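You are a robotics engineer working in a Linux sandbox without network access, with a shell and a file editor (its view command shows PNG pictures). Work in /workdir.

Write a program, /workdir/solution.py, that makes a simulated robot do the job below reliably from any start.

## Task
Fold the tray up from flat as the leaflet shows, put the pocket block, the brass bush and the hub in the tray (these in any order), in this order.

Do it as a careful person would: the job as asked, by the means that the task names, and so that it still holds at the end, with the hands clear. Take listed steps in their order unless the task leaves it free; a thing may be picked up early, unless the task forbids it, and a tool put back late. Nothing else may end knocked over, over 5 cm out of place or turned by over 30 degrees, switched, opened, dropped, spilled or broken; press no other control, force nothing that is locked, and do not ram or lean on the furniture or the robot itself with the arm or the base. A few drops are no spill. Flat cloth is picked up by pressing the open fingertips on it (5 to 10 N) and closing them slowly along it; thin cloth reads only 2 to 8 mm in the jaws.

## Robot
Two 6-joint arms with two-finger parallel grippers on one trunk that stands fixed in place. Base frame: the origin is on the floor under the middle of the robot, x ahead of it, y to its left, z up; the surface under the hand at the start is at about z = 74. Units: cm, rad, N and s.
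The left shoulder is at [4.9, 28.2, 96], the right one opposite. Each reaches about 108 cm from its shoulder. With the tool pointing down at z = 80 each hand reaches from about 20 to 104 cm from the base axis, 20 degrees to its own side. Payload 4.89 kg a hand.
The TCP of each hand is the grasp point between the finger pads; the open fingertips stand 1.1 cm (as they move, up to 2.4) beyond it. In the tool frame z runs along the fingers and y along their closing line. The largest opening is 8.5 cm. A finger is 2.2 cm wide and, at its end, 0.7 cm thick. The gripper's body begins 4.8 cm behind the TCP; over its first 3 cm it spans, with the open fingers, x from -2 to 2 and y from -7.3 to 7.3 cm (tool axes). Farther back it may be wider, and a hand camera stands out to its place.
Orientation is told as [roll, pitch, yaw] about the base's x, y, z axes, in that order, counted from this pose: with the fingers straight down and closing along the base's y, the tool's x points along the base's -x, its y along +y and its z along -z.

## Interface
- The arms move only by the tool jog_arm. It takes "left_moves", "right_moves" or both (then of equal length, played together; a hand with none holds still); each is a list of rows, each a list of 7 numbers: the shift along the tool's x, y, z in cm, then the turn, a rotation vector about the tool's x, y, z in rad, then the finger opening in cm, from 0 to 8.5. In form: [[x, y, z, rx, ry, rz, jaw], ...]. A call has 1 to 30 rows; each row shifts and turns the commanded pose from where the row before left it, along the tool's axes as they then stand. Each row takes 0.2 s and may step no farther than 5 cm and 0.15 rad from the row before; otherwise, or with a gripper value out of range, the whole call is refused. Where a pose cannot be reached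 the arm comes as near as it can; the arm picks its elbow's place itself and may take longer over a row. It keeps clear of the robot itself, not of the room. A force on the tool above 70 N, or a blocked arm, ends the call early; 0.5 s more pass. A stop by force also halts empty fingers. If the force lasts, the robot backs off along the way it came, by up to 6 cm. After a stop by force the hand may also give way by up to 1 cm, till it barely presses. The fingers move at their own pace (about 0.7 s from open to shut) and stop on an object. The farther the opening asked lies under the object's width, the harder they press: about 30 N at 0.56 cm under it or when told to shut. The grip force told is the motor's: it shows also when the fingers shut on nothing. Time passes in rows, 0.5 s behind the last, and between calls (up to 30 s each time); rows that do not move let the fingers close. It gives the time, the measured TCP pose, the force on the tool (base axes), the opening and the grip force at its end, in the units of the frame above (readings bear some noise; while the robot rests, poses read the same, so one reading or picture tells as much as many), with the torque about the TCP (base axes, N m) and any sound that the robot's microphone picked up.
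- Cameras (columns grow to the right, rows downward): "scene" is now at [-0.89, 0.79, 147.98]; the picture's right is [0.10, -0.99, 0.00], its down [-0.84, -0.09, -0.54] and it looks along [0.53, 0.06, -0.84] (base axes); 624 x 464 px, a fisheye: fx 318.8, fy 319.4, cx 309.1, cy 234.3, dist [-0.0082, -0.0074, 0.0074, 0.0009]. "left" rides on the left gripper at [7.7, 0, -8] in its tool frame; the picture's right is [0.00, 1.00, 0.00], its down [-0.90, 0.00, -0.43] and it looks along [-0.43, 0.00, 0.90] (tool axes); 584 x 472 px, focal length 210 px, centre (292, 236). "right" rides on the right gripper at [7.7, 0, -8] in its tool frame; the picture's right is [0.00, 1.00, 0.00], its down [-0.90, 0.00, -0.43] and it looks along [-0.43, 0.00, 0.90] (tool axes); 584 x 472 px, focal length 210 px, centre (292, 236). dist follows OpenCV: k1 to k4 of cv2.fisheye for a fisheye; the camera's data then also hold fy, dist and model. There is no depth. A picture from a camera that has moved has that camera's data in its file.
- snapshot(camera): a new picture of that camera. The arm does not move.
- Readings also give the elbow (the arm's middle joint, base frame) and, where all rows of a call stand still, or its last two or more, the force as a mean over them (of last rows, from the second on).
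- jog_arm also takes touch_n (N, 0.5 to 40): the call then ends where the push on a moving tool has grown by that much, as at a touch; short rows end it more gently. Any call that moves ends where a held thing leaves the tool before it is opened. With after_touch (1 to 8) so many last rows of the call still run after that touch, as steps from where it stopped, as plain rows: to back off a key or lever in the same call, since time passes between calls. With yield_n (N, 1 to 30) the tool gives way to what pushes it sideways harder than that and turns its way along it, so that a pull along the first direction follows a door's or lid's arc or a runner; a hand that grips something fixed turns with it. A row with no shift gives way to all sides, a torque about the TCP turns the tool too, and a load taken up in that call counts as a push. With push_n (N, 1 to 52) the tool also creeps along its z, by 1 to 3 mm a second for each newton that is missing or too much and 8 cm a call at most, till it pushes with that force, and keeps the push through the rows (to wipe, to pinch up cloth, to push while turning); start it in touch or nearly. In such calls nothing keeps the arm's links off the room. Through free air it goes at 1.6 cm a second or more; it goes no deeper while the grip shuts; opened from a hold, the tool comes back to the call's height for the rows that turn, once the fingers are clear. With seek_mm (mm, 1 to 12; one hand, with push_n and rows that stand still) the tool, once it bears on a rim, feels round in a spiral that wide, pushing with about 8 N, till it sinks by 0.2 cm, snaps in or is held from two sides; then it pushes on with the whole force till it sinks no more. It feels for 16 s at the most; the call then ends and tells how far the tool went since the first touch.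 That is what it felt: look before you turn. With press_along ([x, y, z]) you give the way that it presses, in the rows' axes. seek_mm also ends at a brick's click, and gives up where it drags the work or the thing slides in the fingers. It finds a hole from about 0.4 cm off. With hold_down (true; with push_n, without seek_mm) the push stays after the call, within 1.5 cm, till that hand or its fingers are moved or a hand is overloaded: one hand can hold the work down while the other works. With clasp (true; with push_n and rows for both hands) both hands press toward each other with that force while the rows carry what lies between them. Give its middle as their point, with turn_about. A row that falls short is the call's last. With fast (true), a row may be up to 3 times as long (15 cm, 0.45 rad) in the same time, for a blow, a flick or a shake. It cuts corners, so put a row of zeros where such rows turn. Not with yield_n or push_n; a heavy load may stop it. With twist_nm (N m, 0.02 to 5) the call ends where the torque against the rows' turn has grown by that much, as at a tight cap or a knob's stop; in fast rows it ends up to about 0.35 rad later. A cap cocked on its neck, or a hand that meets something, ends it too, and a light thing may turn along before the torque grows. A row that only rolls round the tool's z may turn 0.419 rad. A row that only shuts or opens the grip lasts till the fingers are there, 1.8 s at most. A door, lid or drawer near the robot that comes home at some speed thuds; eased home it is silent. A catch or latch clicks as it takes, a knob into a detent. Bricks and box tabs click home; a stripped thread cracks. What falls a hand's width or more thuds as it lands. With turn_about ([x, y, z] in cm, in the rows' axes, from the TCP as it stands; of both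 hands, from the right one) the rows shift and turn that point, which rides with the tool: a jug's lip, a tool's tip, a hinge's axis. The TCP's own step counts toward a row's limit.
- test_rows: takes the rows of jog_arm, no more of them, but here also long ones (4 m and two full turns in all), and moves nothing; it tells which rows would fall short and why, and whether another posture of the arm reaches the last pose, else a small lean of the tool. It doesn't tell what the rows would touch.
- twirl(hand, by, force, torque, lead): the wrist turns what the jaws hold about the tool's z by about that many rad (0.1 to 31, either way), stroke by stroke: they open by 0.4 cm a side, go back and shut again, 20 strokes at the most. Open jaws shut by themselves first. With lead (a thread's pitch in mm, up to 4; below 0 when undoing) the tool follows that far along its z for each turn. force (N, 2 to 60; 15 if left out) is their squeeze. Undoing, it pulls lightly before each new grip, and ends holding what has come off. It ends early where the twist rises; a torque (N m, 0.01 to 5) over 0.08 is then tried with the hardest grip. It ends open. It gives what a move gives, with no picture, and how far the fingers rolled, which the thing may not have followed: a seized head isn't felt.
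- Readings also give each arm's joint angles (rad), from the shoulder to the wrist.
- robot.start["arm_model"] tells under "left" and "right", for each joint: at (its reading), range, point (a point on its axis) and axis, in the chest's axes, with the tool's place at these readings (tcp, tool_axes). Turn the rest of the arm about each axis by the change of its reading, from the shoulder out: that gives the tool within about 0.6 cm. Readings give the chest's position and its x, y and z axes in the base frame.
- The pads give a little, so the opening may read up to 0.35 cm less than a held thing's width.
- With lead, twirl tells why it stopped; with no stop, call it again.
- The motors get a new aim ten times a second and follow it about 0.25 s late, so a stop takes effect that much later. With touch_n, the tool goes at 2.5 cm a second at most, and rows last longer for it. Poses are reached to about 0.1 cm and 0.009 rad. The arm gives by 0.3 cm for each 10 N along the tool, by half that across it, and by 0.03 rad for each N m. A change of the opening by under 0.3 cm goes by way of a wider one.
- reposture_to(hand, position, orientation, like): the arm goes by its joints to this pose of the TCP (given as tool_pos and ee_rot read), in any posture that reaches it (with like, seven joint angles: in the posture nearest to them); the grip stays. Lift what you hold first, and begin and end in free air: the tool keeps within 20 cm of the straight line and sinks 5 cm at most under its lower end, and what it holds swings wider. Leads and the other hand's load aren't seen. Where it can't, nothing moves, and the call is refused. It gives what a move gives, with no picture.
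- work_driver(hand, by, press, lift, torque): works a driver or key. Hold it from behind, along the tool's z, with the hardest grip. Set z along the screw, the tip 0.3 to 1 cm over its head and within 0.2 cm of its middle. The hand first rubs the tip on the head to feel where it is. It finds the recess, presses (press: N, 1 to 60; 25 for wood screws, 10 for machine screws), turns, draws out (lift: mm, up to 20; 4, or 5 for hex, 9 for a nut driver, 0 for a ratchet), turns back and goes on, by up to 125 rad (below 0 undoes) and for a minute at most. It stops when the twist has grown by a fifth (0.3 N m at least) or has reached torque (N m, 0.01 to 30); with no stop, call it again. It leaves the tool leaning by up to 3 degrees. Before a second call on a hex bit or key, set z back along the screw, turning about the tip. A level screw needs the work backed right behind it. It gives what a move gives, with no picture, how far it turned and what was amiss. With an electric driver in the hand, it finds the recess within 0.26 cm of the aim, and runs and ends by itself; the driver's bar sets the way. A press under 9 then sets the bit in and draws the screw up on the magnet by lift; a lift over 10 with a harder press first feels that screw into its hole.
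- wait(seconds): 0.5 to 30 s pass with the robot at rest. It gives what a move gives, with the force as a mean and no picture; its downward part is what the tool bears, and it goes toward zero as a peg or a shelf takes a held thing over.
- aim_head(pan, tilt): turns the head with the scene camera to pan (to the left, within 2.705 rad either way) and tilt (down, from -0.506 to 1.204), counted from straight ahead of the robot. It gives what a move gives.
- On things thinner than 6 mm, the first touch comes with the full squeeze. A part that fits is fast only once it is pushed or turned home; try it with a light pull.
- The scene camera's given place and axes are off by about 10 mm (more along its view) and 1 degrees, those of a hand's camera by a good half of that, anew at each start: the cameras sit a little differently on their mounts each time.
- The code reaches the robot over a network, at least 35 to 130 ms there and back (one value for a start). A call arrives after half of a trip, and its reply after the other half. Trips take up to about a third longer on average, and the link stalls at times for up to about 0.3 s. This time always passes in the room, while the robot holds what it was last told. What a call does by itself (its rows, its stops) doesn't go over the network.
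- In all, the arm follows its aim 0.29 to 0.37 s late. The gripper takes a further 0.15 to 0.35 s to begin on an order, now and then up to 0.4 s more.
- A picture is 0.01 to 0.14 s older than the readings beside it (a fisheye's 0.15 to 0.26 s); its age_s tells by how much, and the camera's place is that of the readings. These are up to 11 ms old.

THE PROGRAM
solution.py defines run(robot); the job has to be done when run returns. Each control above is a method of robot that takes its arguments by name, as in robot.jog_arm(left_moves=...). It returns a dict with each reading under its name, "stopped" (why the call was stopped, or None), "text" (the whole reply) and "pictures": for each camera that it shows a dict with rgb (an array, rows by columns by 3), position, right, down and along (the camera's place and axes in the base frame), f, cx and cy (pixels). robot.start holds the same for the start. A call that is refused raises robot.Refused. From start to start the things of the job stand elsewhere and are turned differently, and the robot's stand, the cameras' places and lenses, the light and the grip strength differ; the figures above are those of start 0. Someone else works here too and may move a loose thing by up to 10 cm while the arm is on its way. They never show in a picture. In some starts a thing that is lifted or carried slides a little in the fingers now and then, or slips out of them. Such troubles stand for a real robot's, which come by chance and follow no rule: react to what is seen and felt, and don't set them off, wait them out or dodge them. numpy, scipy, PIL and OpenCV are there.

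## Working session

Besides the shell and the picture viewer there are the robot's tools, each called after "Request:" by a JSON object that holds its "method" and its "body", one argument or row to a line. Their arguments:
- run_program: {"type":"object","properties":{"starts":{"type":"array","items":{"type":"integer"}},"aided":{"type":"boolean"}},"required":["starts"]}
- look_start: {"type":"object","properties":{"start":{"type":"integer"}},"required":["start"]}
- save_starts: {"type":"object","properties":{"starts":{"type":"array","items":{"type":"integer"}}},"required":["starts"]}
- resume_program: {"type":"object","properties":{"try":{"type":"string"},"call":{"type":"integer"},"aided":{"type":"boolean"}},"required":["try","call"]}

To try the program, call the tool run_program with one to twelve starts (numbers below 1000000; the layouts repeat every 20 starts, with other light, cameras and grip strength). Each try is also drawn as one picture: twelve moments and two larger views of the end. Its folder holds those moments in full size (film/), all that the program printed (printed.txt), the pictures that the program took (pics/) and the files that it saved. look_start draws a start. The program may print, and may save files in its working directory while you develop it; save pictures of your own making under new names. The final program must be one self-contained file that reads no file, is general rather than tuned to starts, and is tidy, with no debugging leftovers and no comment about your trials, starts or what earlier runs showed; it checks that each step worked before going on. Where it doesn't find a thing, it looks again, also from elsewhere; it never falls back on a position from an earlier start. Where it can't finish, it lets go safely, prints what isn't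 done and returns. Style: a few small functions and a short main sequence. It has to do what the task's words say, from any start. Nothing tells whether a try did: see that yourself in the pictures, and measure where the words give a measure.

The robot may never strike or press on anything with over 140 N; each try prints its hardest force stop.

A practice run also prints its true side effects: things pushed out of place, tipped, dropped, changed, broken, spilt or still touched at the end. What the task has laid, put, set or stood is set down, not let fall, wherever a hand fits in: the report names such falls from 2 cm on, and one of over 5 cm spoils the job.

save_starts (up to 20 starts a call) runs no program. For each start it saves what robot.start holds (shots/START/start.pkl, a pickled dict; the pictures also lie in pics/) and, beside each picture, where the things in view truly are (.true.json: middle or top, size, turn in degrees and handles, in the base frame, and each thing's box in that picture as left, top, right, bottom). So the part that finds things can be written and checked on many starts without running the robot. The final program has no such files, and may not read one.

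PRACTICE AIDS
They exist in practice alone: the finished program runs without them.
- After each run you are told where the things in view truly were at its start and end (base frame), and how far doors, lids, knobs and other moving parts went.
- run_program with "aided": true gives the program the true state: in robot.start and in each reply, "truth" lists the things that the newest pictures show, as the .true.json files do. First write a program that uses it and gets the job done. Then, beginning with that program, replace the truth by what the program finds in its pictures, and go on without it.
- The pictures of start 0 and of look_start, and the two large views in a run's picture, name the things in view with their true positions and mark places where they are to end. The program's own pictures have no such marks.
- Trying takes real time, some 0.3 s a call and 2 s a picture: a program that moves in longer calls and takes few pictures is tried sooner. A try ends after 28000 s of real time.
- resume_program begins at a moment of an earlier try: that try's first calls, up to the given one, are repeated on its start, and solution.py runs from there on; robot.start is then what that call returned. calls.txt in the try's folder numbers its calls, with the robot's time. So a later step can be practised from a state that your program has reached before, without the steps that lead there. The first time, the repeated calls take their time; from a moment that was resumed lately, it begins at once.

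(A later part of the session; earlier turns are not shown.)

View /workdir/mine/m.png

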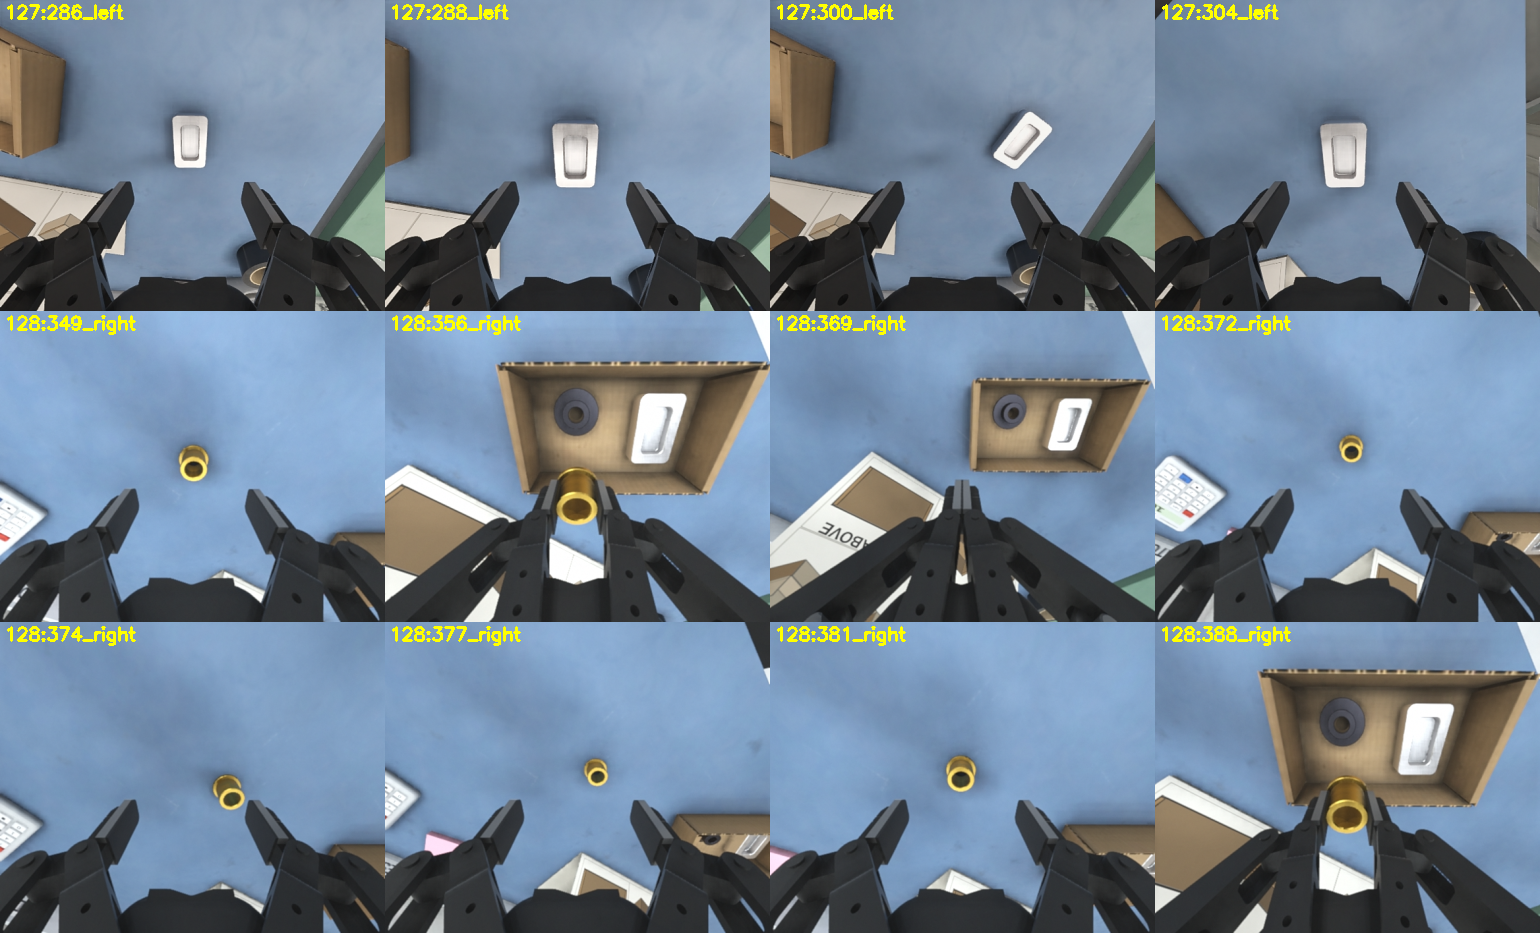

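```bash
cd /workdir; cat > solution.py <<'E'
def run(robot):
    print("\n".join(l for l in robot.start["text"].splitlines() if not l.startswith(("left_", "chest", "head", "truth")))[:900])
    print("stopped:", robot.start["stopped"])
    r = robot.wait(seconds=0.5)
    print(r["right_tool_pos"], r["right_ft_force"], r["right_width"], r["right_gripper_force"])
    r = robot.snapshot(camera="right")
    tr = r.get("truth", [])
    for t in (tr if isinstance(tr, list) else tr["things"]):
        if t["name"] in ("brass bush", "hub", "tray"):
            print(t["name"], t["centre"], t.get("tilt"))
E
```

```text
(no output)
```

Request:
{"method": "resume_program", "body": {
  "try": "060_start128",
  "call": 314,
  "aided": true
}}

```text
start 128: the program ran to its end; ended at 683 s after 2 calls; force stops 0; side effects: ds bush is still touched; picture: runs/061_start128/film.png
truly, at the start (base frame, cm): tray middle [52.4, 10.8, 74.1], turned 132.0 degrees; pocket block middle [52.6, 39.0, 75.1], turned -135.0 degrees; tray inside top [52.1, 10.5, 74.3], turned 132.0 degrees; brass bush middle [61.4, -29.1, 75.6], turned -129.0 degrees; hub middle [55.6, -19.4, 75.3], turned 159.0 degrees; tray right front ear middle [50.0, 26.3, 74.1], turned to 0.0 degrees (shut 90.0, open 0.0); tray front wall middle [58.9, 16.6, 74.1], turned to 0.0 degrees (shut 90.0, open 0.0); tray right outer wall middle [43.5, 20.8, 74.1], turned to 0.0 degrees (shut 90.0, open 0.0); tray right wall top middle [41.5, 22.9, 74.1], turned to 0.0 degrees (shut 90.0, open 0.0); tray right inner wall middle [39.7, 25.0, 74.1], turned to 0.0 degrees (shut 90.0, open 0.0); tray left front ear middle [67.6, 6.6, 74.1], turned to 0.0 degrees (shut 90.0, open 0.0); tray right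 back ear middle [37.2, 14.9, 74.1], turned to 0.0 degrees (shut 90.0, open 0.0); tray back wall middle [45.9, 5.0, 74.1], turned to 0.0 degrees (shut 90.0, open 0.0); tray leaflet middle [83.5, 13.7, 87.3], turned -86.0 degrees; tray left outer wall middle [61.3, 0.8, 74.1], turned to 0.0 degrees (shut 90.0, open 0.0); tray left wall top middle [63.2, -1.4, 74.1], turned to 0.0 degrees (shut 90.0, open 0.0)
truly, at the end (base frame, cm): tray middle [52.4, 10.4, 74.1], turned 132.0 degrees; pocket block middle [48.7, 13.4, 75.4], turned -137.0 degrees; tray inside top [52.1, 10.1, 74.3], turned 132.0 degrees; brass bush middle [57.3, 9.4, 75.9], turned -128.0 degrees; hub middle [53.3, 5.4, 75.6], turned 159.0 degrees; tray front wall middle [57.0, 14.5, 76.7], turned to 89.7 degrees (shut 90.0, open 0.0); tray left front ear middle [62.0, 4.9, 76.6], turned to 89.5 degrees (shut 90.0, open 0.0); tray left inner wall middle [59.2, 2.9, 76.7], turned to 90.3 degrees (shut 90.0, open 0.0); tray left wall top middle [59.5, 2.6, 79.3], turned to 88.9 degrees (shut 90.0, open 0.0); tray left outer wall middle [59.7, 2.3, 76.7], turned to 89.4 degrees (shut 90.0, open 0.0); tray left back ear middle [56.9, 0.3, 76.6], turned to 89.5 degrees (shut 90.0, open 0.0); tray back wall middle [47.9, 6.2, 76.7], turned to 90.2 degrees (shut 90.0, open 0.0); tray right inner wall middle [45.6, 17.9, 76.7], turned to 85.5 degrees (shut 90.0, open 0.0); tray right front ear middle [47.9, 20.5, 76.6], turned to 89.5 degrees (shut 90.0, open 0.0); tray right wall top middle [45.3, 18.2, 79.2], turned to 93.7 degrees (shut 90.0, open 0.0); tray right outer wall middle [45.1, 18.4, 76.7], turned to 89.5 degrees (shut 90.0, open 0.0)
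truly, parts that move: tray right front ear turns from 90 (shut) to 0 (open) degrees: 0 at the start, 0 to 155.4 on the way, 89.5 at the end; tray front wall turns from 90 (shut) to 0 (open) degrees: 0 at the start, 0 to 132.7 on the way, 89.7 at the end; tray right outer wall turns from 90 (shut) to 0 (open) degrees: 0 at the start, -0.2 to 90.6 on the way, 89.5 at the end; tray right wall top turns from 90 (shut) to 0 (open) degrees: 0 at the start, 0 to 98.5 on the way, 93.7 at the end; tray right inner wall turns from 90 (shut) to 0 (open) degrees: 0 at the start, 0 to 99.3 on the way, 85.5 at the end; tray left front ear turns from 90 (shut) to 0 (open) degrees: 0 at the start, 0 to 148.6 on the way, 89.5 at the end; tray right back ear turns from 90 (shut) to 0 (open) degrees: 0 at the start, -4 to 151.2 on the way, 89.5 at the end; tray back wall turns from 90 (shut) to 0 (open) degrees: 0 at the start, 0 to 136.4 on the way, 90.2 at the end
time: 681.9
right_tool_pos: [57.19, 9.32, 78.22]
right_ee_rot: [-0.012, -0.002, 0.738]
right_ft_force: [-0.2, 0.3, 0.7]
right_moment: [0.02, 0.02, -0.03]
right_width: 2.98
right_gripper_force: 24.1
right_joint angles: [0.604, 0.784, 0.0, 1.436, 2.224, 1.583, -0.133]
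right_elbow: [30.23, -24.34, 126.12]
right joints allow a turn about the tool's z of: [3.142, -2.793]
stopped in row 13 (right hand): the force on the tool changed by as much as was asked; the commanded pose now lies on the row's line, as far along as the tool got
stopped: stopped in row 13 (right hand): the force on the tool changed by as much as was asked; the commanded pose now lies on the row's line, as far along as the tool got
[57.19, 9.32, 78.22] [0.4, -0.5, 0.2] 2.98 23.7
tray [52.4, 10.4, 74.1] 0
brass bush [57.3, 9.4, 75.9] 0
hub [53.3, 5.4, 75.6] 0
```

```bash
cd /workdir; cp dev/solution_v5_final.py solution.py; md5sum solution.py
```

```text
e2fa3afa8491215bbd08da759b74d1de  solution.py
```

```bash
cd /workdir; grep -h "set_down/lower" runs/059_start12*/trace.txt | cut -c1-170; echo; for f in runs/*/trace.txt; do grep -h "set_down/lower" $f | grep -o "STOP stopped in row [0-9]*"; done | sort | uniq -c; grep -n "lower(" src/c_fold.py src/d_carry.py src/e_main.py
```

```text
256 555s stow/carry/set_down/lower |L c 0.10 4.31 2.66 t 0.23 4.22 2.50 F -1 1 -2 w 4.79/41  
257 558s stow/carry/set_down/lower |L c 0.10 4.31 0.06 t 0.21 4.20 0.74 F 1 1 -3 w 4.79/41 STOP stopped in row 12 (left hand): the force on the tool changed by as much as
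287 611s stow/carry/set_down/lower |R c -2.23 -4.32 3.40 t -2.23 -4.24 3.46 F 1 -1 -2 w 2.92/42  
288 614s stow/carry/set_down/lower |R c -2.23 -4.32 0.80 t -2.17 -4.25 1.53 F -0 0 -2 w 2.92/42 STOP stopped in row 13 (right hand): the force on the tool changed by as m
305 645s stow/carry/set_down/lower |R c 3.05 -4.32 2.96 t 3.09 -4.24 3.07 F 0 0 -2 w 3.00/42  
306 648s stow/carry/set_down/lower |R c 3.05 -4.32 0.36 t 3.04 -4.29 0.91 F -0 0 1 w 3.00/42 STOP stopped in row 13 (right hand): the force on the tool changed by as much
256 557s stow/carry/set_down/lower |L c -0.04 4.25 2.62 t -0.14 4.20 2.49 F -1 -0 -1 w 4.82/27  
257 560s stow/carry/set_down/lower |L c -0.04 4.25 0.02 t -0.21 4.25 0.97 F 0 -0 -3 w 4.82/27 STOP stopped in row 11 (left hand): the force on the tool changed by as much
274 589s stow/carry/set_down/lower |R c -2.16 -4.29 3.29 t -2.20 -4.23 3.22 F 1 -0 -2 w 2.94/26  
275 592s stow/carry/set_down/lower |R c -2.16 -4.29 0.69 t -2.17 -4.20 1.48 F 0 1 -3 w 2.94/27 STOP stopped in row 12 (right hand): the force on the tool changed by as mu
292 620s stow/carry/set_down/lower |R c 3.12 -4.42 2.89 t 3.13 -4.52 2.77 F 0 1 -2 w 2.97/27  
293 623s stow/carry/set_down/lower |R c 3.12 -4.42 0.29 t 3.24 -4.44 1.04 F 1 0 0 w 2.97/27 STOP stopped in row 11 (right hand): the force on the tool changed by as much 

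      8 STOP stopped in row 10
     33 STOP stopped in row 11
     51 STOP stopped in row 12
     24 STOP stopped in row 13
      2 STOP stopped in row 9
src/d_carry.py:102:    if not arms.lower(hand, 5.7, force=4) or arms.fingertip(hand)[2] > eyes.table + 2:
src/d_carry.py:118:    if arms.lower(hand, 5.5, force=8, step=0.5) and arms.fingertip(hand)[2] > eyes.table + part.grip + 1:
src/d_carry.py:132:    touched = arms.lower(hand, CARRY - 1.8, force=6, step=0.5) or arms.lower(hand, 2.6, force=4)
src/e_main.py:21:    touched = arms.lower(hand, 2.5, step=0.5) or arms.lower(hand, 4)
src/e_main.py:156:                arms.lower(hand, max(arms.fingertip(hand)[2] - eyes.table, 0.5))
```

```bash
cd /workdir; echo draw_clear; grep -h "draw_clear/lower" runs/*/trace.txt | cut -c1-150 | tail -6; echo survey; grep -h "survey/lower" runs/05[3-9]*/trace.txt | grep -o "STOP stopped in row [0-9]*" | sort | uniq -c; grep -n "touch_n\|lower" src/c_fold.py
```

```text
draw_clear
286 630s stow/carry/pick_up/draw_clear/lower |R c 9.05 0.41 0.55 t 9.04 0.43 3.92 F -1 -0 6 w 0.34/20 STOP stopped in row 3 (right hand): the force on
273 569s stow/carry/pick_up/draw_clear/lower |L c 0.62 14.74 0.28 t 0.64 14.81 1.19 F 0 -0 0 w 0.00/24 STOP stopped in row 27 (left hand): the force o
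275 580s stow/carry/pick_up/draw_clear/lower |R c 2.92 -0.45 0.43 t 2.96 -0.28 1.47 F 1 1 0 w 0.00/25 STOP stopped in row 26 (right hand): the force o
274 604s stow/carry/pick_up/draw_clear/lower |R c -3.12 -3.77 0.12 t -3.08 -3.67 1.49 F 0 1 0 w 0.00/18 STOP stopped in row 24 (right hand): the force
295 639s stow/carry/pick_up/draw_clear/lower |R c -2.30 -3.82 0.44 t -2.34 -3.63 1.48 F -0 0 1 w 0.00/20 STOP stopped in row 26 (right hand): the forc
268 577s stow/carry/pick_up/draw_clear/lower |R c 9.78 -0.09 0.30 t 9.76 -0.12 1.18 F 1 1 0 w 0.02/20 STOP stopped in row 27 (right hand): the force o
survey
      2 STOP stopped in row 10
      6 STOP stopped in row 8
      4 STOP stopped in row 9
```

```bash
cd /workdir; sed -i 's/or arms.lower(hand, 2.6, force=4)/or arms.lower(hand, 4, force=4)/; s/if not arms.lower(hand, 5.7, force=4) or/if not arms.lower(hand, 6.6, force=4) or/' src/d_carry.py; dev/build.sh; diff dev/solution_v5_final.py solution.py; cp solution.py dev/solution_v6_final.py; md5sum solution.py
```

```text
1249 ../solution.py
975c975
<     if not arms.lower(hand, 5.7, force=4) or arms.fingertip(hand)[2] > eyes.table + 2:
---
>     if not arms.lower(hand, 6.6, force=4) or arms.fingertip(hand)[2] > eyes.table + 2:
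1005c1005
<     touched = arms.lower(hand, CARRY - 1.8, force=6, step=0.5) or arms.lower(hand, 2.6, force=4)
---
>     touched = arms.lower(hand, CARRY - 1.8, force=6, step=0.5) or arms.lower(hand, 4, force=4)
530d84355f721864c7fc988348e89680  solution.py
```

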